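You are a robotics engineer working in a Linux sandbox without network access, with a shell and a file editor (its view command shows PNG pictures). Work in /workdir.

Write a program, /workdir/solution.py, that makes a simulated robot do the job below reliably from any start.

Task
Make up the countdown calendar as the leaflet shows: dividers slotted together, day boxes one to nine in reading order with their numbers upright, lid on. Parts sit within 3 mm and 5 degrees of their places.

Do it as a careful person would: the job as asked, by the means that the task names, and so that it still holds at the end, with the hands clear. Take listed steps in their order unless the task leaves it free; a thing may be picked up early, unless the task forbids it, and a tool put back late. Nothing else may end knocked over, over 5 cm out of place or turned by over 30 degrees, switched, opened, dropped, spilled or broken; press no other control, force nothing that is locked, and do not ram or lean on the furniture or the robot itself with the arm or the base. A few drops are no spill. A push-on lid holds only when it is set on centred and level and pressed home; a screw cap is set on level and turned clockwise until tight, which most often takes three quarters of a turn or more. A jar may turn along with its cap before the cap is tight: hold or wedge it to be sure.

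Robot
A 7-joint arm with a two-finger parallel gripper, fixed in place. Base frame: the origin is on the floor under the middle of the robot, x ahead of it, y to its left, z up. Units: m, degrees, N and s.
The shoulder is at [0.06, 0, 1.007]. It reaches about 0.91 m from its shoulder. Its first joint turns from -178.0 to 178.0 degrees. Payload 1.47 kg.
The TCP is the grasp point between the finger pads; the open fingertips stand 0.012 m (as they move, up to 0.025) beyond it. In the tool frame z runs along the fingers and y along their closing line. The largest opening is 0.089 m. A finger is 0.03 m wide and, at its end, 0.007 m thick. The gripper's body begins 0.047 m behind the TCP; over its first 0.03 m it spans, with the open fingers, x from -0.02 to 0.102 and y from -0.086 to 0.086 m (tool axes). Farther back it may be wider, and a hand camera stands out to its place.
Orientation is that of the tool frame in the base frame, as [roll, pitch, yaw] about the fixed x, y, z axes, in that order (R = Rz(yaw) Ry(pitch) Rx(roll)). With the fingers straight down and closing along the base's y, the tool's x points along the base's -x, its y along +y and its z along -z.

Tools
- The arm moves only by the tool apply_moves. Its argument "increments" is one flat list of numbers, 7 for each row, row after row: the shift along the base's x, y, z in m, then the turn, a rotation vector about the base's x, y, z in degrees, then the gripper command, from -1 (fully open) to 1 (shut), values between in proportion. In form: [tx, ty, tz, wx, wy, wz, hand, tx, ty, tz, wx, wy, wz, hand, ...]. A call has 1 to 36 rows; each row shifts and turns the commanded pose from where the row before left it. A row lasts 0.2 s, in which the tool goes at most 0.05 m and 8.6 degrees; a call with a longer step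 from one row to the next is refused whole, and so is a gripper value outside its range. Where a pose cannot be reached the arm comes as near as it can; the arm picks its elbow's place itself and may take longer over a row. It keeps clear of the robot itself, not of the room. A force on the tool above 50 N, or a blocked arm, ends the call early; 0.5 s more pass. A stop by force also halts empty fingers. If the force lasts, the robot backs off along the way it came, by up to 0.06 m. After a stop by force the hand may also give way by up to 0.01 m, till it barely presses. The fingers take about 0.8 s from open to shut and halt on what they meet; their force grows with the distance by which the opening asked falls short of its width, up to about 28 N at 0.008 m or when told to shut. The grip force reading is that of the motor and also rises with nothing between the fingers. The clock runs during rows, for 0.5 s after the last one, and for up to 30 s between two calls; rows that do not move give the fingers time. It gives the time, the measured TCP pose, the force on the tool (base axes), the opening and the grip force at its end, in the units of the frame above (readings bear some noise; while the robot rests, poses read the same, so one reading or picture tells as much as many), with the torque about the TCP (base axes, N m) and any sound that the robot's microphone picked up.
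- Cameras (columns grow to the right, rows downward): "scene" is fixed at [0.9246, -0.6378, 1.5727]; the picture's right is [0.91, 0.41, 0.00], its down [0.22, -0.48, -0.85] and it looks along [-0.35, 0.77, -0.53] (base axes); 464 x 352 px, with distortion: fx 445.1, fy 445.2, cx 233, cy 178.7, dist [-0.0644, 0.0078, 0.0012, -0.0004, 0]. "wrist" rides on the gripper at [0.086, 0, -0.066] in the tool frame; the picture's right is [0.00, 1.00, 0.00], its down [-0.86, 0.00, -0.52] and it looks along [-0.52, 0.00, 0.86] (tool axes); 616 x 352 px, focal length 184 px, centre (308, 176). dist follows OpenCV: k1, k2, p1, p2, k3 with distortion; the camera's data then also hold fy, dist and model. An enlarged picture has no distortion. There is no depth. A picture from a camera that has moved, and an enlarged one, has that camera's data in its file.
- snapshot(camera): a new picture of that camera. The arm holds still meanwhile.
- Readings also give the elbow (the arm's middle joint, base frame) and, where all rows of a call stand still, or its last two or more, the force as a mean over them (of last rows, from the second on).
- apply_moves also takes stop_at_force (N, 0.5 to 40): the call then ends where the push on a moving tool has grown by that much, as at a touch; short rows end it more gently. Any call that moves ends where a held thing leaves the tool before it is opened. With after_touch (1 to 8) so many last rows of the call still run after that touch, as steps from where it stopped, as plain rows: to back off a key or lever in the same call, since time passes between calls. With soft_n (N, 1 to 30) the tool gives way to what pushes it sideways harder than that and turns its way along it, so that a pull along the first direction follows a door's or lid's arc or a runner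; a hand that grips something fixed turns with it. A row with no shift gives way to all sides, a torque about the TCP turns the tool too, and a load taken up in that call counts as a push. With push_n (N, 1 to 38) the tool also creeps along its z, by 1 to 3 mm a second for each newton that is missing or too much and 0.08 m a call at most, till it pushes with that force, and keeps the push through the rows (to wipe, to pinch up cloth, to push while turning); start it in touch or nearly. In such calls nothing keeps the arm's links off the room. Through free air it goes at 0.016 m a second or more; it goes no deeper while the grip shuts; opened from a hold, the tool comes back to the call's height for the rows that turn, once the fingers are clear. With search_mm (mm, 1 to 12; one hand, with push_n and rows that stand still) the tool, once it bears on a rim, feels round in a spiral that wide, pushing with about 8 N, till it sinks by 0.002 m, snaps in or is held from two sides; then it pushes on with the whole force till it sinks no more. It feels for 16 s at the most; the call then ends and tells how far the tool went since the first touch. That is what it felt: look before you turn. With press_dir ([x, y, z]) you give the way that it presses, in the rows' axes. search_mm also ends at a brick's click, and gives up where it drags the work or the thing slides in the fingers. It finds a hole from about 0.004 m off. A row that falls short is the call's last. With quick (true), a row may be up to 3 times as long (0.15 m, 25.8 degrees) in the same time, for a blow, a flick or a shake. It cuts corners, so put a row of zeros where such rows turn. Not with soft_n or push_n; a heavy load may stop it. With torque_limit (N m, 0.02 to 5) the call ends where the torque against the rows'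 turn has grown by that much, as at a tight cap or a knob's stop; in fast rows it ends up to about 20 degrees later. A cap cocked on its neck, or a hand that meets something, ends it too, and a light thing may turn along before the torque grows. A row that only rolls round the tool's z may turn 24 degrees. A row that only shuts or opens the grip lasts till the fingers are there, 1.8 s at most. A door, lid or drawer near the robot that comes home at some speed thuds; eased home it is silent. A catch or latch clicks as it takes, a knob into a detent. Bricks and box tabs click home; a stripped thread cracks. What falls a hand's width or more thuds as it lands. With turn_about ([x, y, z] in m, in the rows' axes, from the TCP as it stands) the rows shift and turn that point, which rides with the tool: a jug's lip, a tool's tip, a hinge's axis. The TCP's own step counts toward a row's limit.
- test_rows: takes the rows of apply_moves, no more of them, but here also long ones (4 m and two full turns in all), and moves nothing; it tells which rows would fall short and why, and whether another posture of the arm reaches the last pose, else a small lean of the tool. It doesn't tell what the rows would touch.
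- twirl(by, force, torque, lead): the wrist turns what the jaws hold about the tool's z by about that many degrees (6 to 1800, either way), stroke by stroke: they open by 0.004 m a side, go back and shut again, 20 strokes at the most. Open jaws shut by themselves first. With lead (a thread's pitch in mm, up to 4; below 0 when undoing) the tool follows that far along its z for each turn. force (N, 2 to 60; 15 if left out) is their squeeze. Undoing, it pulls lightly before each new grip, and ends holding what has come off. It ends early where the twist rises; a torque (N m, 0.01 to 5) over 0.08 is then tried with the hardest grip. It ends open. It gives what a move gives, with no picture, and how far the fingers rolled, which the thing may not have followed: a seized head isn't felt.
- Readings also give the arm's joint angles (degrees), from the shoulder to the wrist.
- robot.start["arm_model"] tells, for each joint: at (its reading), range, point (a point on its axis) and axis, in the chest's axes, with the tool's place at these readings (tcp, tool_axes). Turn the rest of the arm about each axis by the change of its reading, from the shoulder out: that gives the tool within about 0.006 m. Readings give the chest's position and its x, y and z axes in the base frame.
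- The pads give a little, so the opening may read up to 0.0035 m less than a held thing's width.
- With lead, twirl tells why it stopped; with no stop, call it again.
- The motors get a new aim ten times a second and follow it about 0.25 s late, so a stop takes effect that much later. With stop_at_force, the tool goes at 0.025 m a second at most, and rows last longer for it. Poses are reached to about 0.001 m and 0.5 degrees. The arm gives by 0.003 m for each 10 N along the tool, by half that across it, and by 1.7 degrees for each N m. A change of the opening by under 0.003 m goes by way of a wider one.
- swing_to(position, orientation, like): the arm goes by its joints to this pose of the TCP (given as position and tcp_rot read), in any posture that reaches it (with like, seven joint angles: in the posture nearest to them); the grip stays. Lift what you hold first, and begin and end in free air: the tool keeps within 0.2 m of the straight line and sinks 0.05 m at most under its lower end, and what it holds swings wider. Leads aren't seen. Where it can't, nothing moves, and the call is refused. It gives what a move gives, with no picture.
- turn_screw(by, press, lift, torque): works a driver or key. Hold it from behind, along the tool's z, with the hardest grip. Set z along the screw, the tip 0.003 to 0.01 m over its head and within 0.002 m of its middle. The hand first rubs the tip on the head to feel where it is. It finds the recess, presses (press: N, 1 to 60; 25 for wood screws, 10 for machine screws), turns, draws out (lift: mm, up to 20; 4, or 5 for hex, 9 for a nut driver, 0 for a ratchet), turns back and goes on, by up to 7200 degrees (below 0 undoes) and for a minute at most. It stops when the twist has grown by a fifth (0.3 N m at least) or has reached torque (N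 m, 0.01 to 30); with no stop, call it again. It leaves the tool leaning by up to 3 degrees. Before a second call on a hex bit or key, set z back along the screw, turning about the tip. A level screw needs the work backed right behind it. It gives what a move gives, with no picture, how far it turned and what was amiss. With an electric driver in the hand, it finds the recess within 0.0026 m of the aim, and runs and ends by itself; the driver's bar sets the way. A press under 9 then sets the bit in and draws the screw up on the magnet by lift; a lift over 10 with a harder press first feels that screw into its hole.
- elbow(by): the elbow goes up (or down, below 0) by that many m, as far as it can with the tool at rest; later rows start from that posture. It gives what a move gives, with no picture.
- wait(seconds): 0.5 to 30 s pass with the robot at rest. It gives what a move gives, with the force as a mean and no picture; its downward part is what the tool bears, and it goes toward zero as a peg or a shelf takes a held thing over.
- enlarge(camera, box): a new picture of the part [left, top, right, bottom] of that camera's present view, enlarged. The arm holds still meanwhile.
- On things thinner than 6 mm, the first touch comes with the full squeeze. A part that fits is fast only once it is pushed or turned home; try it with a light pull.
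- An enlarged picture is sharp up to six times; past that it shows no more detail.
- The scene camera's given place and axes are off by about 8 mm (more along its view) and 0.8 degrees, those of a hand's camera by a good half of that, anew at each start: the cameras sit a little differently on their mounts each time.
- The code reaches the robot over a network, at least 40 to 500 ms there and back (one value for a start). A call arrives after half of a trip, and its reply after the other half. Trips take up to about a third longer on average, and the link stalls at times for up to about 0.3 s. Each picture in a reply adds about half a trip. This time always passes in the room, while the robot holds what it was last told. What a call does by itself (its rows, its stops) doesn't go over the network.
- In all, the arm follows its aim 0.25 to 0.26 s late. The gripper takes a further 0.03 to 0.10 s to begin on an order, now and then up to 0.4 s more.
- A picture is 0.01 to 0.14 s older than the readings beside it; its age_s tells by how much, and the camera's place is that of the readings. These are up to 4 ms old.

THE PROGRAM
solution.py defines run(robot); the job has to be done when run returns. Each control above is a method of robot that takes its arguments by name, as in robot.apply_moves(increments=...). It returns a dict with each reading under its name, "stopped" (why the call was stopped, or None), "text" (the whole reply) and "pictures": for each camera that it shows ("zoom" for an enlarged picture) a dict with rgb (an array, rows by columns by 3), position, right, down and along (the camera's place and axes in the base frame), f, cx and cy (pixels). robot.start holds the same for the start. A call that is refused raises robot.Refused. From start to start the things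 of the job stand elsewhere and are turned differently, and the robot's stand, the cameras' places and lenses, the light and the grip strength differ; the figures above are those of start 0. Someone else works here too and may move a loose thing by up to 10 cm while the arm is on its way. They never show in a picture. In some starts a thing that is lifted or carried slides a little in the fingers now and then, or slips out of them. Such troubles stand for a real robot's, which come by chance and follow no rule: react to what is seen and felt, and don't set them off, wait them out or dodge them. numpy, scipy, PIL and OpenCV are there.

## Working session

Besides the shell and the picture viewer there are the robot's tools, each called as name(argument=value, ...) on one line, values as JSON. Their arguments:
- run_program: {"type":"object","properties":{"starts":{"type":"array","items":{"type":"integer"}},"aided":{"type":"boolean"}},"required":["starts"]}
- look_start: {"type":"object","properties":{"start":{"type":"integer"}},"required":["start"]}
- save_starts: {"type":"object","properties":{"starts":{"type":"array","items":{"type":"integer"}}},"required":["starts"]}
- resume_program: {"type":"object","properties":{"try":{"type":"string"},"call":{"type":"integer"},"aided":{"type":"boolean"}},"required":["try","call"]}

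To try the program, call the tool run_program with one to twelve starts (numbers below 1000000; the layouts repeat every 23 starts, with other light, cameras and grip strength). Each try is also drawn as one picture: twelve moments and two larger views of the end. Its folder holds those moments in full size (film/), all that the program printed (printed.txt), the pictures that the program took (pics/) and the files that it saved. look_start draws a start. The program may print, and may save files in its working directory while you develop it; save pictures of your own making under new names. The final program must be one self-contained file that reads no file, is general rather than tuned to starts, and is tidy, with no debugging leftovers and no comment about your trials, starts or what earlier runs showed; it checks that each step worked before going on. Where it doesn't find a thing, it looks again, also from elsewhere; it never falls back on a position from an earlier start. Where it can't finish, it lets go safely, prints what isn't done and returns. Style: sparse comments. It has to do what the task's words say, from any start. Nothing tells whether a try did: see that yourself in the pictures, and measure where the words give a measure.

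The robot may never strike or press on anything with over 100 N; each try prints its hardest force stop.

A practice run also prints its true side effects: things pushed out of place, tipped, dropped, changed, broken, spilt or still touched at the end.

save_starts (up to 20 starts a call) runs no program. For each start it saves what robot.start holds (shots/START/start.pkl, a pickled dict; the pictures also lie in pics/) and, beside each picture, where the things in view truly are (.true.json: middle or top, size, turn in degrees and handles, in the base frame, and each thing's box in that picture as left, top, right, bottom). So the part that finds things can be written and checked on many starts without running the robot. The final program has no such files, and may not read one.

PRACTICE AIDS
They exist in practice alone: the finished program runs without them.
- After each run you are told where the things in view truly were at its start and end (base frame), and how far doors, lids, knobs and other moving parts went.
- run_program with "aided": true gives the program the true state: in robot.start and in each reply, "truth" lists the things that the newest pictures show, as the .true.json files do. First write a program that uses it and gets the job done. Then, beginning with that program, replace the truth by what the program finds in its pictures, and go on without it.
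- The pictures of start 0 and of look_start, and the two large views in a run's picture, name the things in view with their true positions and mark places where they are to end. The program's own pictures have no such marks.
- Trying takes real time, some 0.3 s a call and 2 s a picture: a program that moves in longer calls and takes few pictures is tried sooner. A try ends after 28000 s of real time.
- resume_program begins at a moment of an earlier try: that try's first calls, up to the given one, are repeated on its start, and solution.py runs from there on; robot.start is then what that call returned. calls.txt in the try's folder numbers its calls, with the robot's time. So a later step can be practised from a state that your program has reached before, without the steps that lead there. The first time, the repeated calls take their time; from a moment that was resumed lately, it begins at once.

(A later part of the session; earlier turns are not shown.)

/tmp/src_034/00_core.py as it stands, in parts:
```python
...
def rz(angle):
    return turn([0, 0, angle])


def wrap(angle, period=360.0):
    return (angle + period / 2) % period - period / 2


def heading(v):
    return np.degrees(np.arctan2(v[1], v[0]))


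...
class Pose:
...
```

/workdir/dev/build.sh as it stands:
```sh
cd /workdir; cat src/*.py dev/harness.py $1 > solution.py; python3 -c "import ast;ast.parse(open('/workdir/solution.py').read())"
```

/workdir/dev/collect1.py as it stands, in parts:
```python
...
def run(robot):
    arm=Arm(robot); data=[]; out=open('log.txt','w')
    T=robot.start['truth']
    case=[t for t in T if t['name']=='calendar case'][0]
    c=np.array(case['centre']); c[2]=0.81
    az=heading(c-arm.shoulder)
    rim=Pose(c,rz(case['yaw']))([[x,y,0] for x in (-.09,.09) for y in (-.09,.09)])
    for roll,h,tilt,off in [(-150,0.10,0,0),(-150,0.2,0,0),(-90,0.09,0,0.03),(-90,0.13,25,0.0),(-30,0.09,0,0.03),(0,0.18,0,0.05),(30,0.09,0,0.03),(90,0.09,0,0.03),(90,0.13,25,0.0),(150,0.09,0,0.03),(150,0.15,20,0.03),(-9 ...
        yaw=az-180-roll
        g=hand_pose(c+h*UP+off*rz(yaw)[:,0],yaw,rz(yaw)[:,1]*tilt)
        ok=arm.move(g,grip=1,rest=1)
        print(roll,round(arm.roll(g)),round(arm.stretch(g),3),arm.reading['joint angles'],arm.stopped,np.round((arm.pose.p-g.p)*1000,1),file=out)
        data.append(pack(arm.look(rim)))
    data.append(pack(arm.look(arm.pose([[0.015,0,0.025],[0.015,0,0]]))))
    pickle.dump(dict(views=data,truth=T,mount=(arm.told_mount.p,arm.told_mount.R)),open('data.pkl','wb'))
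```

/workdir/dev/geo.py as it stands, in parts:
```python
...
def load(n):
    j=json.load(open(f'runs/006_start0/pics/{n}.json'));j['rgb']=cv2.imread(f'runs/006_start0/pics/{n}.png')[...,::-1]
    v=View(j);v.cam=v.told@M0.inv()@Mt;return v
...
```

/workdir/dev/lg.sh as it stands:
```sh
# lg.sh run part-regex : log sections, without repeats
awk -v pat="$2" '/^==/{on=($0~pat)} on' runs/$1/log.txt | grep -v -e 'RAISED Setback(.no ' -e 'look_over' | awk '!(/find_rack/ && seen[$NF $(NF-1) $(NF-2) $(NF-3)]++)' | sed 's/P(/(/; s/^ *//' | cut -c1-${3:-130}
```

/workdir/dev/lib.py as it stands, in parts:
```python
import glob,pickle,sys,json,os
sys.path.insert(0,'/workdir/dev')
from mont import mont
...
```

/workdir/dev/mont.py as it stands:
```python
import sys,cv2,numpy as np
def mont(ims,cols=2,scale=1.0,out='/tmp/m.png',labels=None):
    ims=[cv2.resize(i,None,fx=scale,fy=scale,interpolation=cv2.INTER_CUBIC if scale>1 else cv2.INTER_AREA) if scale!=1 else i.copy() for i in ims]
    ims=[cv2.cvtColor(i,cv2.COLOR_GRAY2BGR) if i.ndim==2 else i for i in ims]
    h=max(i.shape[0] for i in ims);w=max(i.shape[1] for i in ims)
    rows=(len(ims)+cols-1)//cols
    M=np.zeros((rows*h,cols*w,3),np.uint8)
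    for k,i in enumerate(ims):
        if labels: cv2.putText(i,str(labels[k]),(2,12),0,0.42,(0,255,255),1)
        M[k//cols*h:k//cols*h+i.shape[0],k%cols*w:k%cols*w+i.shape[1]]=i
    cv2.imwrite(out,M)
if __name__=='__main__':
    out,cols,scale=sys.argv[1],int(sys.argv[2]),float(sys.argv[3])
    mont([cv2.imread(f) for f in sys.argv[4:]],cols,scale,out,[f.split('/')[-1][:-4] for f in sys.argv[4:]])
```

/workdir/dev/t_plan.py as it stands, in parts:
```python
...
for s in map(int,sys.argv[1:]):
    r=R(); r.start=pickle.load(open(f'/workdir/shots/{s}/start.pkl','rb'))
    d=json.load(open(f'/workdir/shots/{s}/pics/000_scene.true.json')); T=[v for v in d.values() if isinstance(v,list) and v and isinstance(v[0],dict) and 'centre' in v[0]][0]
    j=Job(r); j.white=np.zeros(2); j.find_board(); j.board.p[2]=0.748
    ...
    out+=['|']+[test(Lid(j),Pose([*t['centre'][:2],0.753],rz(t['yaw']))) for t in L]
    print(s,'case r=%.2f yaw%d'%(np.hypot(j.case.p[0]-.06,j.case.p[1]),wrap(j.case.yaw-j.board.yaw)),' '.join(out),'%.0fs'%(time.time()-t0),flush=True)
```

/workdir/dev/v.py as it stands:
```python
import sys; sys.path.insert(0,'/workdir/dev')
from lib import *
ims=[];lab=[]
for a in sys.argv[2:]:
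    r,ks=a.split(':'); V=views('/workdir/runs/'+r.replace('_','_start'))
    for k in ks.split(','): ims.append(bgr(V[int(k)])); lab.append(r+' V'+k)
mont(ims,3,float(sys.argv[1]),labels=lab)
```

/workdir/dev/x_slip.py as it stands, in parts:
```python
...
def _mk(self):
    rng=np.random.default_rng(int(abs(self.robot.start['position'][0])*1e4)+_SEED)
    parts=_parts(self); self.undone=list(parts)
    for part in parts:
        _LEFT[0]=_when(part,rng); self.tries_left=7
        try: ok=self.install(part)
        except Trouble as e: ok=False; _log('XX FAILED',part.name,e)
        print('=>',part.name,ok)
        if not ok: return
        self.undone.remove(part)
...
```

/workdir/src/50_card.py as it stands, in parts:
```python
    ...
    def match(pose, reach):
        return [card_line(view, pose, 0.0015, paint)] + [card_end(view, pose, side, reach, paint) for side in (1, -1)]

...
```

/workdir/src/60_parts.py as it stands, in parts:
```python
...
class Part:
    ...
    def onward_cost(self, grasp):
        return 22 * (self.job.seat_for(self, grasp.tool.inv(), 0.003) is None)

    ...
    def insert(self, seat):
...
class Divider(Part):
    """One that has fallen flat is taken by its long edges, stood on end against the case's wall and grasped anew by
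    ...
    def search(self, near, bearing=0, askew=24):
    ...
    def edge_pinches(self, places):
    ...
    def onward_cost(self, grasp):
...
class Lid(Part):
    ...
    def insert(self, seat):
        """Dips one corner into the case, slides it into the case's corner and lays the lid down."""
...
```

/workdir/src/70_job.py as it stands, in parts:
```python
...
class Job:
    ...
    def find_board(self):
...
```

```bash
cd /workdir; cat > dev/t_station.py <<'EOF'
import sys; sys.path.insert(0,'/workdir/dev')
from lib import *
class R: pass
for s in map(int,sys.argv[1:]):
    r=R(); r.start=pickle.load(open(f'/workdir/shots/{s}/start.pkl','rb'))
    d=json.load(open(f'/workdir/shots/{s}/pics/000_scene.true.json')); T=[v for v in d.values() if isinstance(v,list) and v and isinstance(v[0],dict) and 'centre' in v[0]][0]
    j=Job(r); j.white=np.zeros(2); j.find_board(); j.board.p[2]=0.748
    c=[t for t in T if t['name']=='calendar case'][0]; j.case=Pose([*c['centre'][:2],0.81],rz(c['yaw']))
    p=Divider(j,'brown',1); p.tumbled=True
    costs=[(p.onward_cost(g),g) for g in list(p.edge_pinches(np.arange(-3,4)*0.015))[:56]]
    ok=sorted(c for c,g in costs if c<180)
    print(s,'r=%.2f yaw%d'%(np.hypot(j.case.p[0]-.06,j.case.p[1]),wrap(j.case.yaw-heading(j.case.p-j.arm.shoulder),90)),[len(x[1]) for x in p.stations],len(ok),np.round(ok[:1]),flush=True)
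EOF
(python3 dev/t_station.py $(seq 0 2 22) > /tmp/a.txt & python3 dev/t_station.py $(seq 1 2 22) > /tmp/b.txt; wait); cat /tmp/a.txt /tmp/b.txt | sort -k2
```

```text
6 r=0.42 yaw0 [8, 4, 12] 27 [112.]
10 r=0.46 yaw-9 [8, 6, 10] 22 [82.]
4 r=0.47 yaw-8 [8, 6, 8] 22 [82.]
11 r=0.48 yaw-19 [8, 4, 10] 19 [82.]
15 r=0.48 yaw-5 [8, 8, 8] 11 [82.]
9 r=0.49 yaw-1 [8, 8, 8] 10 [82.]
5 r=0.49 yaw10 [8, 10, 8] 26 [82.]
14 r=0.49 yaw12 [8, 10, 10] 26 [82.]
19 r=0.51 yaw-1 [8, 8, 8] 10 [82.]
3 r=0.51 yaw-18 [8, 8, 8] 16 [82.]
8 r=0.51 yaw-18 [8, 8, 8] 16 [82.]
21 r=0.52 yaw-5 [8, 8, 8] 8 [82.]
17 r=0.52 yaw21 [8, 8, 8] 27 [82.]
13 r=0.53 yaw-1 [8, 8, 8] 8 [82.]
7 r=0.53 yaw-6 [8, 8, 6] 22 [82.]
16 r=0.54 yaw-25 [8, 8, 8] 18 [82.]
2 r=0.54 yaw-6 [8, 8, 6] 22 [82.]
22 r=0.55 yaw0 [8, 6, 6] 5 [82.]
12 r=0.56 yaw-4 [8, 6, 6] 5 [82.]
1 r=0.59 yaw-10 [8, 8, 6] 11 [82.]
0 r=0.59 yaw-6 [8, 6, 4] 15 [82.]
20 r=0.62 yaw-14 [8, 8, 6] 11 [82.]
18 r=0.64 yaw-11 [8, 6, 4] 11 [82.]
```

```bash
cd /workdir; sed -i 's/self.tries_left=7/self.tries_left=11/; s/try: ok=self.install(part)$/try: ok=self.install(part) or self.install(part)/' dev/x_slip.py; sh dev/build.sh dev/x_slip.py; awk 'length>120' src/*.py
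```

```text
(no output)
```

run_program(starts=[75,78,83,85,86,87,88,89], aided=true)

```text
start 75: the program ran to its end; ended at 833 s after 490 calls; force stops 0; side effects: none; picture: runs/047_start75/film.png
truly, at the start (base frame, m): calendar case middle [0.354, 0.295, 0.779], turned -44.0 degrees; divider middle [0.258, 0.59, 0.771], turned -45.0 degrees; divider middle [0.315, 0.647, 0.771], turned -45.0 degrees; divider middle [0.23, 0.562, 0.771], turned -45.0 degrees; divider middle [0.286, 0.619, 0.771], turned -45.0 degrees; day box middle [0.232, 0.368, 0.77], turned -157.0 degrees; day box middle [0.007, 0.534, 0.768], turned 126.0 degrees; day box middle [0.624, 0.334, 0.77], turned -69.0 degrees; day box middle [0.171, 0.419, 0.77], turned 37.0 degrees; day box middle [0.569, 0.093, 0.77], turned -149.0 degrees; day box middle [0.512, 0.521, 0.768], turned 88.0 degrees; day box middle [0.101, 0.559, 0.77], turned -48.0 degrees; day box middle [0.521, 0.36, 0.77], turned -166.0 degrees; day box middle [0.141, 0.699, 0.77], turned 126.0 degrees; calendar lid middle [0.706, 0.185, 0.76], turned 1.0 degrees; project board middle [0.378, 0.407, 0.744], turned -45.0 degrees
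truly, at the end (base frame, m): calendar case middle [0.354, 0.295, 0.779], turned -44.0 degrees; divider middle [0.371, 0.313, 0.773], turned -44.0 degrees; divider middle [0.337, 0.277, 0.773], turned -44.0 degrees; divider middle [0.336, 0.313, 0.773], turned -134.0 degrees; divider middle [0.372, 0.278, 0.773], turned -134.0 degrees; day box middle [0.232, 0.368, 0.77], turned -157.0 degrees; day box middle [0.007, 0.534, 0.768], turned 126.0 degrees; day box middle [0.624, 0.334, 0.77], turned -69.0 degrees; day box middle [0.171, 0.419, 0.77], turned 37.0 degrees; day box middle [0.569, 0.093, 0.77], turned -149.0 degrees; day box middle [0.512, 0.521, 0.768], turned 88.0 degrees; day box middle [0.101, 0.559, 0.77], turned -48.0 degrees; day box middle [0.521, 0.36, 0.77], turned -166.0 degrees; day box middle [0.141, 0.699, 0.77], turned 126.0 degrees; calendar lid middle [0.706, 0.185, 0.76], turned 1.0 degrees; project board middle [0.378, 0.407, 0.744], turned -45.0 degrees
a brown divider slipped out of the fingers
a brown divider has to be grasped anew
a brown divider has to be grasped anew
=> a brown divider True
a brown divider slipped out of the fingers
a brown divider has to be grasped anew
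a brown divider has to be grasped anew
=> a brown divider True
a grey divider slipped out of the fingers
=> a grey divider True
a grey divider slipped out of the fingers
a grey divider has to be grasped anew
a grey divider has to be grasped anew
=> a grey divider True
The calendar is made up.

start 78: the program ran to its end; ended at 1040 s after 581 calls; force stops 0; side effects: none; picture: runs/047_start78/film.png
truly, at the start (base frame, m): calendar case middle [0.397, 0.355, 0.779], turned -45.0 degrees; divider middle [0.263, 0.525, 0.771], turned -45.0 degrees; divider middle [0.32, 0.582, 0.771], turned -45.0 degrees; divider middle [0.235, 0.497, 0.771], turned -45.0 degrees; divider middle [0.292, 0.554, 0.771], turned -45.0 degrees; day box middle [0.314, 0.254, 0.77], turned -102.0 degrees; day box middle [0.138, 0.449, 0.77], turned -75.0 degrees; day box middle [0.609, 0.329, 0.77], turned -177.0 degrees; day box middle [0.215, 0.665, 0.77], turned -133.0 degrees; day box middle [0.548, -0.035, 0.77], turned -10.0 degrees; day box middle [0.356, 0.129, 0.769], turned -151.0 degrees; day box middle [0.163, 0.612, 0.77], turned 148.0 degrees; day box middle [0.589, 0.039, 0.77], turned -61.0 degrees; day box middle [0.026, 0.569, 0.767], turned -92.0 degrees; calendar lid middle [0.729, 0.205, 0.76], turned 57.0 degrees; card stand middle [0.278, 0.54, 0.758], turned -45.0 degrees
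truly, at the end (base frame, m): calendar case middle [0.397, 0.355, 0.779], turned -45.0 degrees; divider middle [0.415, 0.372, 0.773], turned 135.0 degrees; divider middle [0.379, 0.336, 0.773], turned 135.0 degrees; divider middle [0.38, 0.372, 0.773], turned 45.0 degrees; divider middle [0.538, 0.188, 0.749], turned -162.0 degrees; day box middle [0.314, 0.254, 0.77], turned -102.0 degrees; day box middle [0.138, 0.449, 0.77], turned -75.0 degrees; day box middle [0.609, 0.329, 0.77], turned -177.0 degrees; day box middle [0.215, 0.665, 0.77], turned -133.0 degrees; day box middle [0.548, -0.035, 0.77], turned -10.0 degrees; day box middle [0.356, 0.129, 0.769], turned -151.0 degrees; day box middle [0.163, 0.612, 0.77], turned 148.0 degrees; day box middle [0.589, 0.039, 0.77], turned -61.0 degrees; day box middle [0.026, 0.569, 0.767], turned -92.0 degrees; calendar lid middle [0.729, 0.204, 0.76], turned 57.0 degrees; project board middle [0.383, 0.341, 0.744], turned -45.0 degrees
a brown divider slipped out of the fingers
=> a brown divider True
a brown divider slipped out of the fingers
=> a brown divider True
a grey divider slipped out of the fingers
a grey divider has to be grasped anew
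=> a grey divider True
a grey divider slipped out of the fingers
a grey divider has to be grasped anew
the fingers met something on their way to a grey divider
the grasp of a grey divider failed
the grasp of a grey divider failed
the fingers could not get round a grey divider
the grasp of a grey divider failed
the grasp of a grey divider failed
a grey divider has to be grasped anew
the fingers met something on their way to a grey divider
the grasp of a grey divider failed
=> a grey divider False
Not done: a grey divider.

start 83: the program ran to its end; ended at 834 s after 383 calls; force stops 0; side effects: none; picture: runs/047_start83/film.png
truly, at the start (base frame, m): calendar case middle [0.47, 0.271, 0.779], turned -44.0 degrees; divider middle [0.334, 0.439, 0.771], turned -44.0 degrees; divider middle [0.39, 0.496, 0.771], turned -44.0 degrees; divider middle [0.306, 0.411, 0.771], turned -44.0 degrees; divider middle [0.362, 0.468, 0.771], turned -44.0 degrees; day box middle [0.414, 0.148, 0.77], turned 34.0 degrees; day box middle [0.405, 0.595, 0.762], turned -77.0 degrees; day box middle [0.62, -0.08, 0.77], turned -109.0 degrees; day box middle [0.249, 0.307, 0.77], turned 140.0 degrees; day box middle [0.542, 0.005, 0.77], turned 126.0 degrees; day box middle [0.663, 0.294, 0.768], turned 89.0 degrees; day box middle [0.123, 0.428, 0.77], turned 41.0 degrees; day box middle [0.449, 0.077, 0.77], turned 158.0 degrees; day box middle [0.172, 0.502, 0.77], turned 169.0 degrees; calendar lid middle [0.734, 0.041, 0.76], turned 0.0 degrees; card stand middle [0.348, 0.453, 0.758], turned -44.0 degrees
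truly, at the end (base frame, m): calendar case middle [0.469, 0.269, 0.779], turned -44.0 degrees; divider middle [0.486, 0.287, 0.773], turned 136.0 degrees; divider middle [0.451, 0.251, 0.773], turned 136.0 degrees; divider middle [0.451, 0.286, 0.773], turned 46.0 degrees; divider middle [0.487, 0.252, 0.773], turned -134.0 degrees; day box middle [0.414, 0.148, 0.77], turned 34.0 degrees; day box middle [0.405, 0.595, 0.762], turned -77.0 degrees; day box middle [0.62, -0.08, 0.77], turned -109.0 degrees; day box middle [0.249, 0.307, 0.77], turned 140.0 degrees; day box middle [0.542, 0.005, 0.77], turned 126.0 degrees; day box middle [0.663, 0.294, 0.768], turned 89.0 degrees; day box middle [0.123, 0.428, 0.77], turned 41.0 degrees; day box middle [0.449, 0.077, 0.77], turned 158.0 degrees; day box middle [0.172, 0.502, 0.77], turned 169.0 degrees; calendar lid middle [0.734, 0.041, 0.76], turned 0.0 degrees; project board middle [0.456, 0.256, 0.744], turned -44.0 degrees
a brown divider slipped out of the fingers
=> a brown divider True
a brown divider slipped out of the fingers
=> a brown divider True
a grey divider slipped out of the fingers
a grey divider has to be grasped anew
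=> a grey divider True
a grey divider slipped out of the fingers
a grey divider has to be grasped anew
=> a grey divider True
The calendar is made up.

start 85: the program ran to its end; ended at 732 s after 386 calls; force stops 0; side effects: none; picture: runs/047_start85/film.png
truly, at the start (base frame, m): calendar case middle [0.39, 0.429, 0.779], turned 27.0 degrees; divider middle [0.223, 0.555, 0.771], turned -45.0 degrees; divider middle [0.279, 0.612, 0.771], turned -45.0 degrees; divider middle [0.194, 0.527, 0.771], turned -45.0 degrees; divider middle [0.251, 0.583, 0.771], turned -45.0 degrees; day box middle [0.457, 0.148, 0.77], turned 66.0 degrees; day box middle [0.006, 0.494, 0.77], turned -98.0 degrees; day box middle [0.496, 0.058, 0.77], turned 23.0 degrees; day box middle [0.165, 0.325, 0.77], turned 113.0 degrees; day box middle [0.261, 0.271, 0.77], turned -81.0 degrees; day box middle [0.57, 0.395, 0.767], turned -35.0 degrees; day box middle [0.044, 0.666, 0.766], turned -21.0 degrees; day box middle [0.448, 0.24, 0.77], turned 72.0 degrees; day box middle [0.141, 0.681, 0.77], turned -177.0 degrees; calendar lid middle [0.683, 0.235, 0.76], turned 75.0 degrees; project board middle [0.343, 0.371, 0.744], turned -45.0 degrees
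truly, at the end (base frame, m): calendar case middle [0.39, 0.427, 0.779], turned 28.0 degrees; divider middle [0.379, 0.448, 0.773], turned 28.0 degrees; divider middle [0.402, 0.404, 0.773], turned 28.0 degrees; divider middle [0.413, 0.438, 0.773], turned -62.0 degrees; divider middle [0.368, 0.414, 0.773], turned -62.0 degrees; day box middle [0.457, 0.148, 0.77], turned 66.0 degrees; day box middle [0.006, 0.494, 0.77], turned -98.0 degrees; day box middle [0.496, 0.058, 0.77], turned 23.0 degrees; day box middle [0.165, 0.325, 0.77], turned 113.0 degrees; day box middle [0.261, 0.271, 0.77], turned -81.0 degrees; day box middle [0.57, 0.395, 0.767], turned -35.0 degrees; day box middle [0.044, 0.666, 0.766], turned -21.0 degrees; day box middle [0.448, 0.24, 0.77], turned 72.0 degrees; day box middle [0.141, 0.681, 0.77], turned -177.0 degrees; calendar lid middle [0.683, 0.235, 0.76], turned 75.0 degrees; project board middle [0.343, 0.371, 0.744], turned -45.0 degrees
a brown divider slipped out of the fingers
a brown divider has to be grasped anew
=> a brown divider True
a brown divider slipped out of the fingers
a brown divider has to be grasped anew
=> a brown divider True
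a grey divider slipped out of the fingers
=> a grey divider True
a grey divider slipped out of the fingers
=> a grey divider True
The calendar is made up.

start 86: the program ran to its end; ended at 757 s after 305 calls; force stops 0; side effects: none; picture: runs/047_start86/film.png
truly, at the start (base frame, m): calendar case middle [0.534, 0.209, 0.779], turned -45.0 degrees; divider middle [0.4, 0.378, 0.771], turned -45.0 degrees; divider middle [0.456, 0.435, 0.771], turned -45.0 degrees; divider middle [0.371, 0.35, 0.771], turned -45.0 degrees; divider middle [0.428, 0.407, 0.771], turned -45.0 degrees; day box middle [0.389, 0.089, 0.769], turned -97.0 degrees; day box middle [0.364, 0.518, 0.77], turned 178.0 degrees; day box middle [0.733, 0.197, 0.77], turned 33.0 degrees; day box middle [0.571, 0.391, 0.768], turned -117.0 degrees; day box middle [0.686, -0.184, 0.77], turned 66.0 degrees; day box middle [0.679, 0.274, 0.769], turned 34.0 degrees; day box middle [0.212, 0.407, 0.77], turned -92.0 degrees; day box middle [0.465, 0.044, 0.77], turned -36.0 degrees; day box middle [0.247, 0.508, 0.767], turned -91.0 degrees; calendar lid middle [0.798, 0.038, 0.76], turned 149.0 degrees; project board middle [0.52, 0.194, 0.744], turned -45.0 degrees
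truly, at the end (base frame, m): calendar case middle [0.513, 0.19, 0.779], turned -34.0 degrees; divider middle [0.419, 0.253, 0.749], turned -134.0 degrees; divider middle [0.456, 0.435, 0.771], turned -45.0 degrees; divider middle [0.371, 0.35, 0.771], turned -45.0 degrees; divider middle [0.428, 0.407, 0.771], turned -45.0 degrees; day box middle [0.389, 0.089, 0.77], turned -97.0 degrees; day box middle [0.364, 0.518, 0.77], turned 178.0 degrees; day box middle [0.733, 0.197, 0.77], turned 33.0 degrees; day box middle [0.578, 0.397, 0.767], turned -121.0 degrees; day box middle [0.686, -0.184, 0.77], turned 66.0 degrees; day box middle [0.679, 0.274, 0.769], turned 34.0 degrees; day box middle [0.212, 0.407, 0.77], turned -92.0 degrees; day box middle [0.465, 0.044, 0.77], turned -36.0 degrees; day box middle [0.247, 0.508, 0.767], turned -91.0 degrees; calendar lid middle [0.798, 0.038, 0.76], turned 149.0 degrees; card stand middle [0.414, 0.392, 0.758], turned -45.0 degrees
a brown divider slipped out of the fingers
the fingers could not get round a brown divider
the fingers could not get round a brown divider
the fingers could not get round a brown divider
the fingers could not get round a brown divider
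the fingers could not get round a brown divider
the fingers could not get round a brown divider
the fingers could not get round a brown divider
the grasp of a brown divider failed
the fingers could not get round a brown divider
the fingers could not get round a brown divider
=> a brown divider False
Not done: a brown divider, a brown divider, a grey divider, a grey divider.

start 87: the program ran to its end; ended at 676 s after 368 calls; force stops 0; side effects: none; picture: runs/047_start87/film.png
truly, at the start (base frame, m): calendar case middle [0.353, 0.567, 0.779], turned -39.0 degrees; divider middle [0.186, 0.663, 0.771], turned -44.0 degrees; divider middle [0.242, 0.72, 0.771], turned -44.0 degrees; divider middle [0.158, 0.634, 0.771], turned -44.0 degrees; divider middle [0.214, 0.691, 0.771], turned -44.0 degrees; day box middle [0.481, 0.42, 0.77], turned 176.0 degrees; day box middle [-0.011, 0.592, 0.77], turned -176.0 degrees; day box middle [0.415, 0.367, 0.77], turned -176.0 degrees; day box middle [0.03, 0.511, 0.768], turned -59.0 degrees; day box middle [0.294, 0.356, 0.77], turned 48.0 degrees; day box middle [0.167, 0.407, 0.77], turned -70.0 degrees; day box middle [0.001, 0.701, 0.77], turned 41.0 degrees; day box middle [0.506, 0.137, 0.77], turned 93.0 degrees; day box middle [0.116, 0.471, 0.77], turned 18.0 degrees; calendar lid middle [0.633, 0.309, 0.76], turned -83.0 degrees; project board middle [0.309, 0.48, 0.744], turned -44.0 degrees
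truly, at the end (base frame, m): calendar case middle [0.353, 0.567, 0.779], turned -39.0 degrees; divider middle [0.369, 0.586, 0.773], turned -39.0 degrees; divider middle [0.294, 0.615, 0.832], turned -39.0 degrees; divider middle [0.159, 0.635, 0.771], turned -44.0 degrees; divider middle [0.213, 0.693, 0.771], turned -44.0 degrees; day box middle [0.481, 0.42, 0.77], turned 176.0 degrees; day box middle [-0.011, 0.592, 0.77], turned -176.0 degrees; day box middle [0.415, 0.367, 0.77], turned -176.0 degrees; day box middle [0.03, 0.511, 0.768], turned -59.0 degrees; day box middle [0.294, 0.356, 0.77], turned 48.0 degrees; day box middle [0.167, 0.407, 0.77], turned -70.0 degrees; day box middle [0.001, 0.701, 0.77], turned 41.0 degrees; day box middle [0.506, 0.137, 0.77], turned 93.0 degrees; day box middle [0.116, 0.471, 0.77], turned 18.0 degrees; calendar lid middle [0.639, 0.309, 0.76], turned -83.0 degrees; card stand middle [0.201, 0.678, 0.758], turned -44.0 degrees
a brown divider slipped out of the fingers
=> a brown divider True
a brown divider slipped out of the fingers
the fingers could not get round a brown divider
the fingers could not get round a brown divider
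the fingers could not get round a brown divider
a brown divider has to be grasped anew
the fingers met something on their way to a brown divider
the grasp of a brown divider failed
the fingers met something on their way to a brown divider
the fingers could not get round a brown divider
the grasp of a brown divider failed
a brown divider has to be grasped anew
=> a brown divider False
Not done: a brown divider, a grey divider, a grey divider.

start 88: the program ran to its end; ended at 665 s after 306 calls; force stops 0; side effects: none; picture: runs/047_start88/film.png
truly, at the start (base frame, m): calendar case middle [0.38, 0.391, 0.779], turned -131.0 degrees; divider middle [0.293, 0.626, 0.771], turned -45.0 degrees; divider middle [0.35, 0.682, 0.771], turned -45.0 degrees; divider middle [0.265, 0.598, 0.771], turned -45.0 degrees; divider middle [0.322, 0.654, 0.771], turned -45.0 degrees; day box middle [0.511, 0.199, 0.77], turned 87.0 degrees; day box middle [0.211, 0.422, 0.77], turned 69.0 degrees; day box middle [0.472, 0.489, 0.77], turned 104.0 degrees; day box middle [0.072, 0.666, 0.769], turned -163.0 degrees; day box middle [0.533, 0.076, 0.768], turned -126.0 degrees; day box middle [0.528, 0.327, 0.77], turned -29.0 degrees; day box middle [0.16, 0.684, 0.77], turned 43.0 degrees; day box middle [0.44, 0.245, 0.77], turned -120.0 degrees; day box middle [0.241, 0.762, 0.77], turned -82.0 degrees; calendar lid middle [0.72, 0.28, 0.76], turned -73.0 degrees; project board middle [0.414, 0.442, 0.744], turned -45.0 degrees
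truly, at the end (base frame, m): calendar case middle [0.38, 0.391, 0.779], turned -131.0 degrees; divider middle [0.208, 0.529, 0.749], turned 120.0 degrees; divider middle [0.35, 0.682, 0.771], turned -45.0 degrees; divider middle [0.265, 0.598, 0.771], turned -45.0 degrees; divider middle [0.322, 0.654, 0.771], turned -45.0 degrees; day box middle [0.511, 0.199, 0.77], turned 87.0 degrees; day box middle [0.211, 0.422, 0.77], turned 69.0 degrees; day box middle [0.472, 0.489, 0.77], turned 104.0 degrees; day box middle [0.072, 0.666, 0.769], turned -163.0 degrees; day box middle [0.533, 0.076, 0.768], turned -126.0 degrees; day box middle [0.528, 0.327, 0.77], turned -29.0 degrees; day box middle [0.16, 0.684, 0.77], turned 43.0 degrees; day box middle [0.44, 0.245, 0.77], turned -120.0 degrees; day box middle [0.241, 0.762, 0.77], turned -82.0 degrees; calendar lid middle [0.72, 0.28, 0.76], turned -73.0 degrees; card stand middle [0.308, 0.64, 0.758], turned -45.0 degrees
a brown divider is no longer where it was seen
a brown divider slipped out of the fingers
the fingers could not get round a brown divider
a brown divider slipped out of the fingers
a brown divider has to be grasped anew
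the fingers met something on their way to a brown divider
the fingers met something on their way to a brown divider
the fingers met something on their way to a brown divider
the fingers could not get round a brown divider
the fingers met something on their way to a brown divider
the fingers met something on their way to a brown divider
=> a brown divider False
Not done: a brown divider, a brown divider, a grey divider, a grey divider.

start 89: the program ran to its end; ended at 754 s after 408 calls; force stops 0; side effects: none; picture: runs/047_start89/film.png
truly, at the start (base frame, m): calendar case middle [0.445, 0.492, 0.779], turned -53.0 degrees; divider middle [0.258, 0.59, 0.771], turned -45.0 degrees; divider middle [0.315, 0.647, 0.771], turned -45.0 degrees; divider middle [0.23, 0.562, 0.771], turned -45.0 degrees; divider middle [0.286, 0.619, 0.771], turned -45.0 degrees; day box middle [0.538, 0.248, 0.77], turned 168.0 degrees; day box middle [0.071, 0.506, 0.77], turned -78.0 degrees; day box middle [0.243, 0.328, 0.77], turned -20.0 degrees; day box middle [0.016, 0.612, 0.768], turned -158.0 degrees; day box middle [0.317, 0.259, 0.77], turned 130.0 degrees; day box middle [0.631, 0.145, 0.77], turned -137.0 degrees; day box middle [0.072, 0.679, 0.767], turned -55.0 degrees; day box middle [0.467, 0.317, 0.77], turned -28.0 degrees; day box middle [0.176, 0.687, 0.77], turned -18.0 degrees; calendar lid middle [0.714, 0.308, 0.76], turned 43.0 degrees; project board middle [0.378, 0.407, 0.744], turned -45.0 degrees
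truly, at the end (base frame, m): calendar case middle [0.445, 0.493, 0.779], turned -53.0 degrees; divider middle [0.465, 0.509, 0.773], turned 128.0 degrees; divider middle [0.425, 0.478, 0.773], turned -52.0 degrees; divider middle [0.429, 0.513, 0.773], turned 37.0 degrees; divider middle [0.461, 0.474, 0.773], turned -143.0 degrees; day box middle [0.538, 0.248, 0.77], turned 168.0 degrees; day box middle [0.071, 0.506, 0.77], turned -78.0 degrees; day box middle [0.243, 0.328, 0.77], turned -20.0 degrees; day box middle [0.016, 0.612, 0.768], turned -158.0 degrees; day box middle [0.317, 0.259, 0.77], turned 130.0 degrees; day box middle [0.631, 0.145, 0.77], turned -137.0 degrees; day box middle [0.072, 0.679, 0.767], turned -55.0 degrees; day box middle [0.467, 0.317, 0.77], turned -28.0 degrees; day box middle [0.176, 0.687, 0.77], turned -18.0 degrees; calendar lid middle [0.714, 0.308, 0.76], turned 43.0 degrees; project board middle [0.378, 0.407, 0.744], turned -45.0 degrees
a brown divider slipped out of the fingers
a brown divider has to be grasped anew
=> a brown divider True
a brown divider slipped out of the fingers
=> a brown divider True
a grey divider slipped out of the fingers
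a grey divider has to be grasped anew
a grey divider has to be grasped anew
=> a grey divider True
a grey divider slipped out of the fingers
=> a grey divider True
The calendar is made up.
```

```bash
cd /workdir; F="grep -v -e fell_home -e confirm -e measure -e seated -e lies_flush -e get.round"; sh dev/lg.sh 047_start78 . 140 | $F | tail -38 | sed 's/RAISED Setback//; s/ tumbled//; s/ sup .* V/ V/'; echo;  sh dev/lg.sh 047_start86 . 140 | $F | tail -32| head -16 | sed 's/RAISED Setback//; s/ tumbled//; s/ sup .* V/ V/'
```

```text
pick (-0.0 -16.6 -17.0 y-179.6 t90.0) open 34
lower bears: part (219.6 -3.3 -53.5 y-114.9 t89.9) F [0.6 0.1 2.2]
put_aside done (219.6 -3.3 -53.5 y-114.9 t89.9) slant 0 j (24.5 21.9 -0.7 114 0.2 43.7 3.7) model 3.97
attempt ('a grey divider has to be grasped anew') 
locate (548.6 195.3 749.6 y19.6 t90.0) ERR [-0.3 -0.7 0.6] yaw 0.5 tilt 90.0/90 V58
choose_grasp 0 (0.0 -15.9 -17.0 y0.0 t90.0) 34 slant 0 roll 4
pick ('the fingers met something on their way to a grey divider') 
locate (548.7 195.1 749.3 y19.9 t90.0) ERR [-0.1 -0.9 0.3] yaw -0.1 tilt 90.0/90 V65
choose_grasp 18.5 (-15.0 -22.9 -17.0 y0.0 t90.0) 34 slant 0 roll 4
pick ('the grasp of a grey divider failed') 
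locate (549.6 192.6 749.0 y-160.6 t90.0) ERR [-0.1 -0.4 0.0] yaw 0.4 tilt 90.0/90 V72
choose_grasp 18.5 (15.0 -22.9 -17.0 y0.0 t90.0) 34 slant 0 roll 4
pick ('the grasp of a grey divider failed') 
locate (552.3 186.4 749.2 y-160.2 t90.0) ERR [-0.5 -0.6 0.2] yaw -0.2 tilt 90.0/90 V79
choose_grasp 15.2 (0.0 -22.8 -15.4 y0.0 t86.0) 34 slant 4 roll -4
stroke [262.2 87.7 -60.3] (240.4 39.0 -17.8 y-90.0 t0.1)
locate (545.0 184.5 749.7 y-160.7 t90.0) ERR [-0.5 -0.4 0.7] yaw 0.3 tilt 90.0/90 V86
choose_grasp 14 (0.0 -22.9 -17.0 y0.0 t90.0) 34 slant 0 roll 4
pick ('the grasp of a grey divider failed') 
locate (548.3 176.5 749.4 y-160.3 t90.0) ERR [-0.4 -0.5 0.4] yaw -0.3 tilt 90.0/90 V93
choose_grasp 18.5 (-15.0 -22.9 -17.0 y0.0 t90.0) 34 slant 0 roll 2
pick ('the grasp of a grey divider failed') 
XX FAILED a grey divider
== a grey divider call 490 view 94 t 880
locate (549.3 173.8 749.3 y-160.7 t90.0) ERR [-0.3 -0.1 0.3] yaw 0.3 tilt 90.0/90 V100
choose_grasp 14 (0.0 -22.9 -17.0 y0.0 t90.0) 34 slant 0 roll 2
pick (-0.3 -23.7 -17.0 y-179.7 t90.0) open 34
lower bears: part (227.9 -22.5 -60.5 y65.2 t90.0) F [0.1 0.1 2.1]
put_aside done (227.8 -22.6 -60.6 y65.2 t89.9) slant 0 j (13.4 19.8 9.2 118 -4.5 42.4 5.5) model 2.16
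attempt ('a grey divider has to be grasped anew') 
locate (541.4 177.2 749.4 y-160.0 t90.0) ERR [-0.4 0.2 0.4] yaw 0.0 tilt 90.0/90 V104
choose_grasp 0 (0.0 -15.9 -17.0 y0.0 t90.0) 34 slant 0 roll 2
pick ('the fingers met something on their way to a grey divider') 
locate (541.3 177.2 749.4 y-159.9 t90.0) ERR [-0.5 0.1 0.4] yaw 0.1 tilt 90.0/90 V111
choose_grasp 18.5 (-15.0 -22.9 -17.0 y0.0 t90.0) 34 slant 0 roll 2
pick ('the grasp of a grey divider failed') 
XX FAILED a grey divider too many steps have gone wrong
END calls 581 views 112 cpu 81.1

choose_grasp none
!! short 110 attempt/pick/stroke (507.8 342.8 774.3 y-45.2 t0.3) P(507.1 340.6 805.6 y-45.2 t0.1) (23.9 33.6 15 106 -12.5 42.1 -89)
stroke [-104.3 126.9 -60.8] (-114.2 75.0 -17.6 y-0.2 t0.3)
locate (465.2 323.0 749.2 y35.4 t90.0) ERR [-0.0 0.1 0.2] yaw -0.1 tilt 90.0/90 V44
choose_grasp none
!! short 131 attempt/pick/stroke (504.2 341.3 778.3 y-134.7 t0.3) P(504.8 339.6 803.6 y-134.8 t0.6) (31.3 31.7 6.8 107 -5 41.5 -4.5)
stroke [-104.6 127.1 -60.1] (-115.7 71.4 -13.0 y-89.7 t0.4)
locate (464.8 322.9 748.9 y35.4 t90.0) ERR [-0.4 -0.0 -0.1] yaw -0.1 tilt 90.0/90 V51
choose_grasp none
stroke [-103.4 128.0 -60.5] (-111.7 72.9 -17.8 y-0.3 t0.1)
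locate (462.2 320.3 749.2 y-144.9 t90.0) ERR [0.0 0.4 0.2] yaw 0.1 tilt 90.0/90 V58
choose_grasp none
stroke [-103.8 124.3 -60.3] (-111.8 67.6 -17.0 y-90.1 t0.2)
locate (449.8 314.2 749.3 y-146.0 t90.0) ERR [0.4 -0.9 0.3] yaw -0.0 tilt 90.0/90 V65
choose_grasp none
stroke [-92.2 137.8 -60.5] (-106.0 83.0 -17.8 y-90.3 t0.2)
```

```bash
cd /workdir; F="grep -v -e fell_home -e confirm -e measure -e seated -e lies_flush -e get.round"; sh dev/lg.sh 047_start87 . 140 | $F | tail -40 | sed 's/RAISED Setback//; s/ tumbled//; s/ sup .* V/ V/'; echo;  sh dev/lg.sh 047_start88 . 140 | $F | tail -36 | head -28 | sed 's/RAISED Setback//; s/ tumbled//; s/ sup .* V/ V/'
```

```text
locate (288.3 705.3 769.0 y-98.6 t83.0) ERR [0.4 0.6 -0.1] yaw 16.4 tilt 83.0/84 V28
choose_grasp none
stroke [-121.5 70.0 -15.5] (-137.7 79.3 2.7 y-89.9 t7.7)
locate (286.3 705.2 769.4 y-98.6 t81.8) ERR [0.3 0.5 -0.0] yaw 15.4 tilt 81.8/84 V35
choose_grasp none
stroke [-123.1 68.4 -15.0] (-140.6 75.6 3.1 y-90.0 t8.1)
locate (285.0 705.3 769.5 y-98.4 t81.2) ERR [-0.0 0.7 -0.1] yaw 15.6 tilt 81.2/84 V42
choose_grasp none
stroke [-124.3 68.1 -14.8] (-143.3 76.9 3.7 y-90.2 t8.2)
locate (283.6 705.4 769.0 y-97.5 t82.9) ERR [-0.2 0.0 -0.1] yaw 16.5 tilt 82.9/84 V49
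choose_grasp 39.2 (-18.1 22.6 -15.4 y-28.1 t86.5) 34 slant 12 roll 4
pick (-20.7 17.1 -17.0 y-30.2 t90.0) open 34
lower bears: part (295.7 -113.9 -49.3 y-60.7 t89.9) F [-0.7 0.0 2.1]
put_aside done (295.7 -114.0 -49.1 y-60.7 t89.8) slant 30 j (-8.9 26.3 39.2 123 24.6 19.7 -77.4) model -96.8
attempt ('a brown divider has to be grasped anew') 
locate (512.5 290.6 749.5 y79.4 t84.5) ERR [0.1 0.2 0.1] yaw -0.8 tilt 95.5/93 V53
choose_grasp 9 (-4.1 18.5 -17.0 y10.0 t90.0) 34 slant 10 roll -32
pick ('the fingers met something on their way to a brown divider') 
locate (512.7 290.8 750.1 y79.5 t84.1) ERR [0.3 0.4 0.9] yaw -0.9 tilt 95.9/93 V60
choose_grasp 21.5 (-19.1 22.5 -17.0 y10.0 t90.0) 34 slant 11 roll -31
pick ('the grasp of a brown divider failed') 
locate (524.5 288.5 751.5 y75.5 t90.0) ERR [-0.2 -0.2 -0.5] yaw -1.5 tilt 90.0/93 V67
choose_grasp 13.5 (-19.1 18.5 -17.0 y10.0 t90.0) 34 slant 8 roll -36
pick ('the fingers met something on their way to a brown divider') 
XX FAILED a brown divider
== a brown divider call 275 view 68 t 494
locate (524.6 288.5 751.3 y75.5 t90.0) ERR [-0.1 -0.2 -0.7] yaw -1.4 tilt 90.0/93 V74
choose_grasp 17 (-4.1 22.5 -17.0 y10.0 t90.0) 34 slant 9 roll -37
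stroke [369.7 -192.8 -58.0] (346.1 -141.6 -16.0 y0.0 t0.2)
locate (525.1 303.6 750.5 y77.8 t83.6) ERR [-0.5 -0.4 0.3] yaw -2.1 tilt 96.4/93 V81
choose_grasp 17 (-4.1 22.5 -17.0 y10.0 t90.0) 34 slant 11 roll -30
pick ('the grasp of a brown divider failed') 
locate (459.8 280.0 749.1 y81.9 t90.0) ERR [-0.3 -0.5 0.1] yaw -0.6 tilt 90.0/90 V88
choose_grasp 17 (-4.1 22.5 -17.0 y10.0 t90.0) 34 slant 10 roll -38
pick (-5.7 25.8 -17.0 y-170.4 t90.0) open 34.1
lower bears: part (-77.4 -17.2 23.9 y-95.5 t89.8) F [1.5 0.0 2.6]
put_aside done (-77.3 -18.2 23.8 y-84.7 t90.0) slant 75 j (36.3 50 14.9 81.5 66.4 76.9 -128) model -130
attempt ('a brown divider has to be grasped anew') 
XX FAILED a brown divider too many steps have gone wrong
END calls 368 views 89 cpu 72.2

stroke [-75.7 -99.0 -29.5] (-88.8 -114.2 15.4 y-0.2 t0.1)
locate (345.2 548.5 749.6 y-166.2 t90.0) ERR [-0.7 -0.0 0.6] yaw -0.2 tilt 90.0/90 V34
choose_grasp 30.5 (-49.1 22.5 -17.0 y10.0 t90.0) 34 slant 10 roll 39
pick (-48.9 25.5 -17.0 y-170.1 t90.0) open 33.9
lower ('a brown divider slipped out of the fingers') 
locate (199.4 524.1 765.1 y-89.8 t90.0) ERR [-0.0 -0.5 0.1] yaw 12.2 tilt 90.0/90 V41
choose_grasp 15 (38.2 14.4 -17.0 y-20.0 t90.0) 34 slant 8 roll -6
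pick (38.3 15.4 -17.0 y160.3 t90.0) open 34.1
lower bears: part (76.3 -14.9 75.9 y95.4 t90.0) F [-0.2 0.1 2.6]
lower bears: part (77.3 -16.6 75.8 y95.3 t89.9) F [0.1 -0.5 2.9]
lower bears: part (25.2 -220.6 -47.6 y-108.0 t89.9) F [-0.4 -0.4 2.3]
put_aside done (25.2 -220.6 -47.6 y-108.0 t89.9) slant 21 j (38.7 17.5 29 128 19.9 25.3 -71.7) model -83.1
attempt ('a brown divider has to be grasped anew') 
locate (193.2 519.8 749.9 y120.3 t90.0) ERR [-0.1 0.4 0.9] yaw 0.1 tilt 90.0/90 V45
choose_grasp 27.5 (26.9 19.7 -17.0 y-30.0 t90.0) 34 slant 30 roll -114
pick ('the fingers met something on their way to a brown divider') 
locate (193.0 519.6 749.1 y120.2 t90.0) ERR [-0.3 0.2 0.1] yaw 0.5 tilt 90.0/90 V52
choose_grasp 33.5 (-26.9 22.7 -17.0 y-150.0 t90.0) 34 slant 30 roll 150
pick ('the fingers met something on their way to a brown divider') 
locate (193.0 519.4 749.1 y120.3 t90.0) ERR [-0.3 -0.1 0.1] yaw 0.1 tilt 90.0/90 V59
choose_grasp 38 (-41.9 22.7 -17.0 y-150.0 t90.0) 34 slant 30 roll 150
pick ('the fingers met something on their way to a brown divider') 
XX FAILED a brown divider
== a brown divider call 238 view 60 t 503
locate (193.1 519.7 749.1 y120.2 t90.0) ERR [-0.2 0.2 0.1] yaw 0.3 tilt 90.0/90 V66
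choose_grasp 14 (0.0 22.9 -17.0 y0.0 t90.0) 34 slant 0 roll -46
!! short 258 attempt/pick/stroke (219.9 496.2 774.4 y-130.7 t0.3) P(219.0 496.3 803.5 y-130.6 t0.3) (87 27 -15.4 117 11.4 37.4 14.9)
stroke [39.7 -136.3 -60.6] (25.2 -190.9 -17.5 y0.1 t0.3)
```

```bash
cd /workdir; cat > /tmp/st.py <<'EOF'
import glob,re,collections
S=collections.defaultdict(list)
for f in sorted(glob.glob('runs/0*/log.txt')):
    loc=g=None
    for l in open(f):
        if 'locate P' in l: loc=l
        if 'choose_grasp' in l: g=l if ' 34 tumbled' in l else None
        if g and re.match(r'\s*pick ',l) and 'get round' not in l:
            m=re.search(r'P\(([-\d.]+) ([-\d.]+) ([-\d.]+) y([-\d.]+)',g); x,y,z,a=map(float,m.groups())
            zc=float(re.search(r'P\(\S+ \S+ (\S+)',loc).group(1))
            lean=round(min(abs(a),180-abs(a))/10)*10
            res='F' if 'failed' in l else 'm' if 'met some' in l else '?' if 'RAISED' in l else '+'
            S[('board' if zc<751 else 'low' if zc<759 else 'high',lean,round(abs(y)))].append(res); g=None
for k in sorted(S): print(k,''.join(S[k]))
EOF
python3 /tmp/st.py; python3 dev/v.py 1 047_86:44,50 047_87:81
```

```text
('board', 0, 16) mm
('board', 0, 22) FFFFFFFF
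('board', 0, 23) FFFF+FF
('board', 10, 16) mm
('board', 10, 18) mmm
('board', 10, 22) +m++++FF++
('board', 10, 26) +?
('board', 30, 20) m
('board', 30, 23) mmmm
('high', 0, 16) +++++
('high', 0, 19) +
('high', 0, 26) F
('high', 10, 16) +++FFFm+++
('high', 10, 22) ++
('high', 10, 25) +F
('high', 10, 26) mmmmmm+++F+++++++
('high', 20, 14) F++++
('high', 20, 17) +++++
('high', 20, 21) +
('high', 20, 24) +
('high', 30, 13) +m+FFF+++++++
('high', 30, 16) ++++++
('high', 30, 19) +
('high', 30, 20) ++
('high', 30, 23) ++
('high', 40, 10) ++++++++++++++++
('high', 40, 13) m++m++
('high', 40, 16) +
('high', 40, 17) +++++
('low', 0, 19) +F
('low', 10, 18) +m+m
('low', 10, 22) +F
('low', 10, 26) +
```

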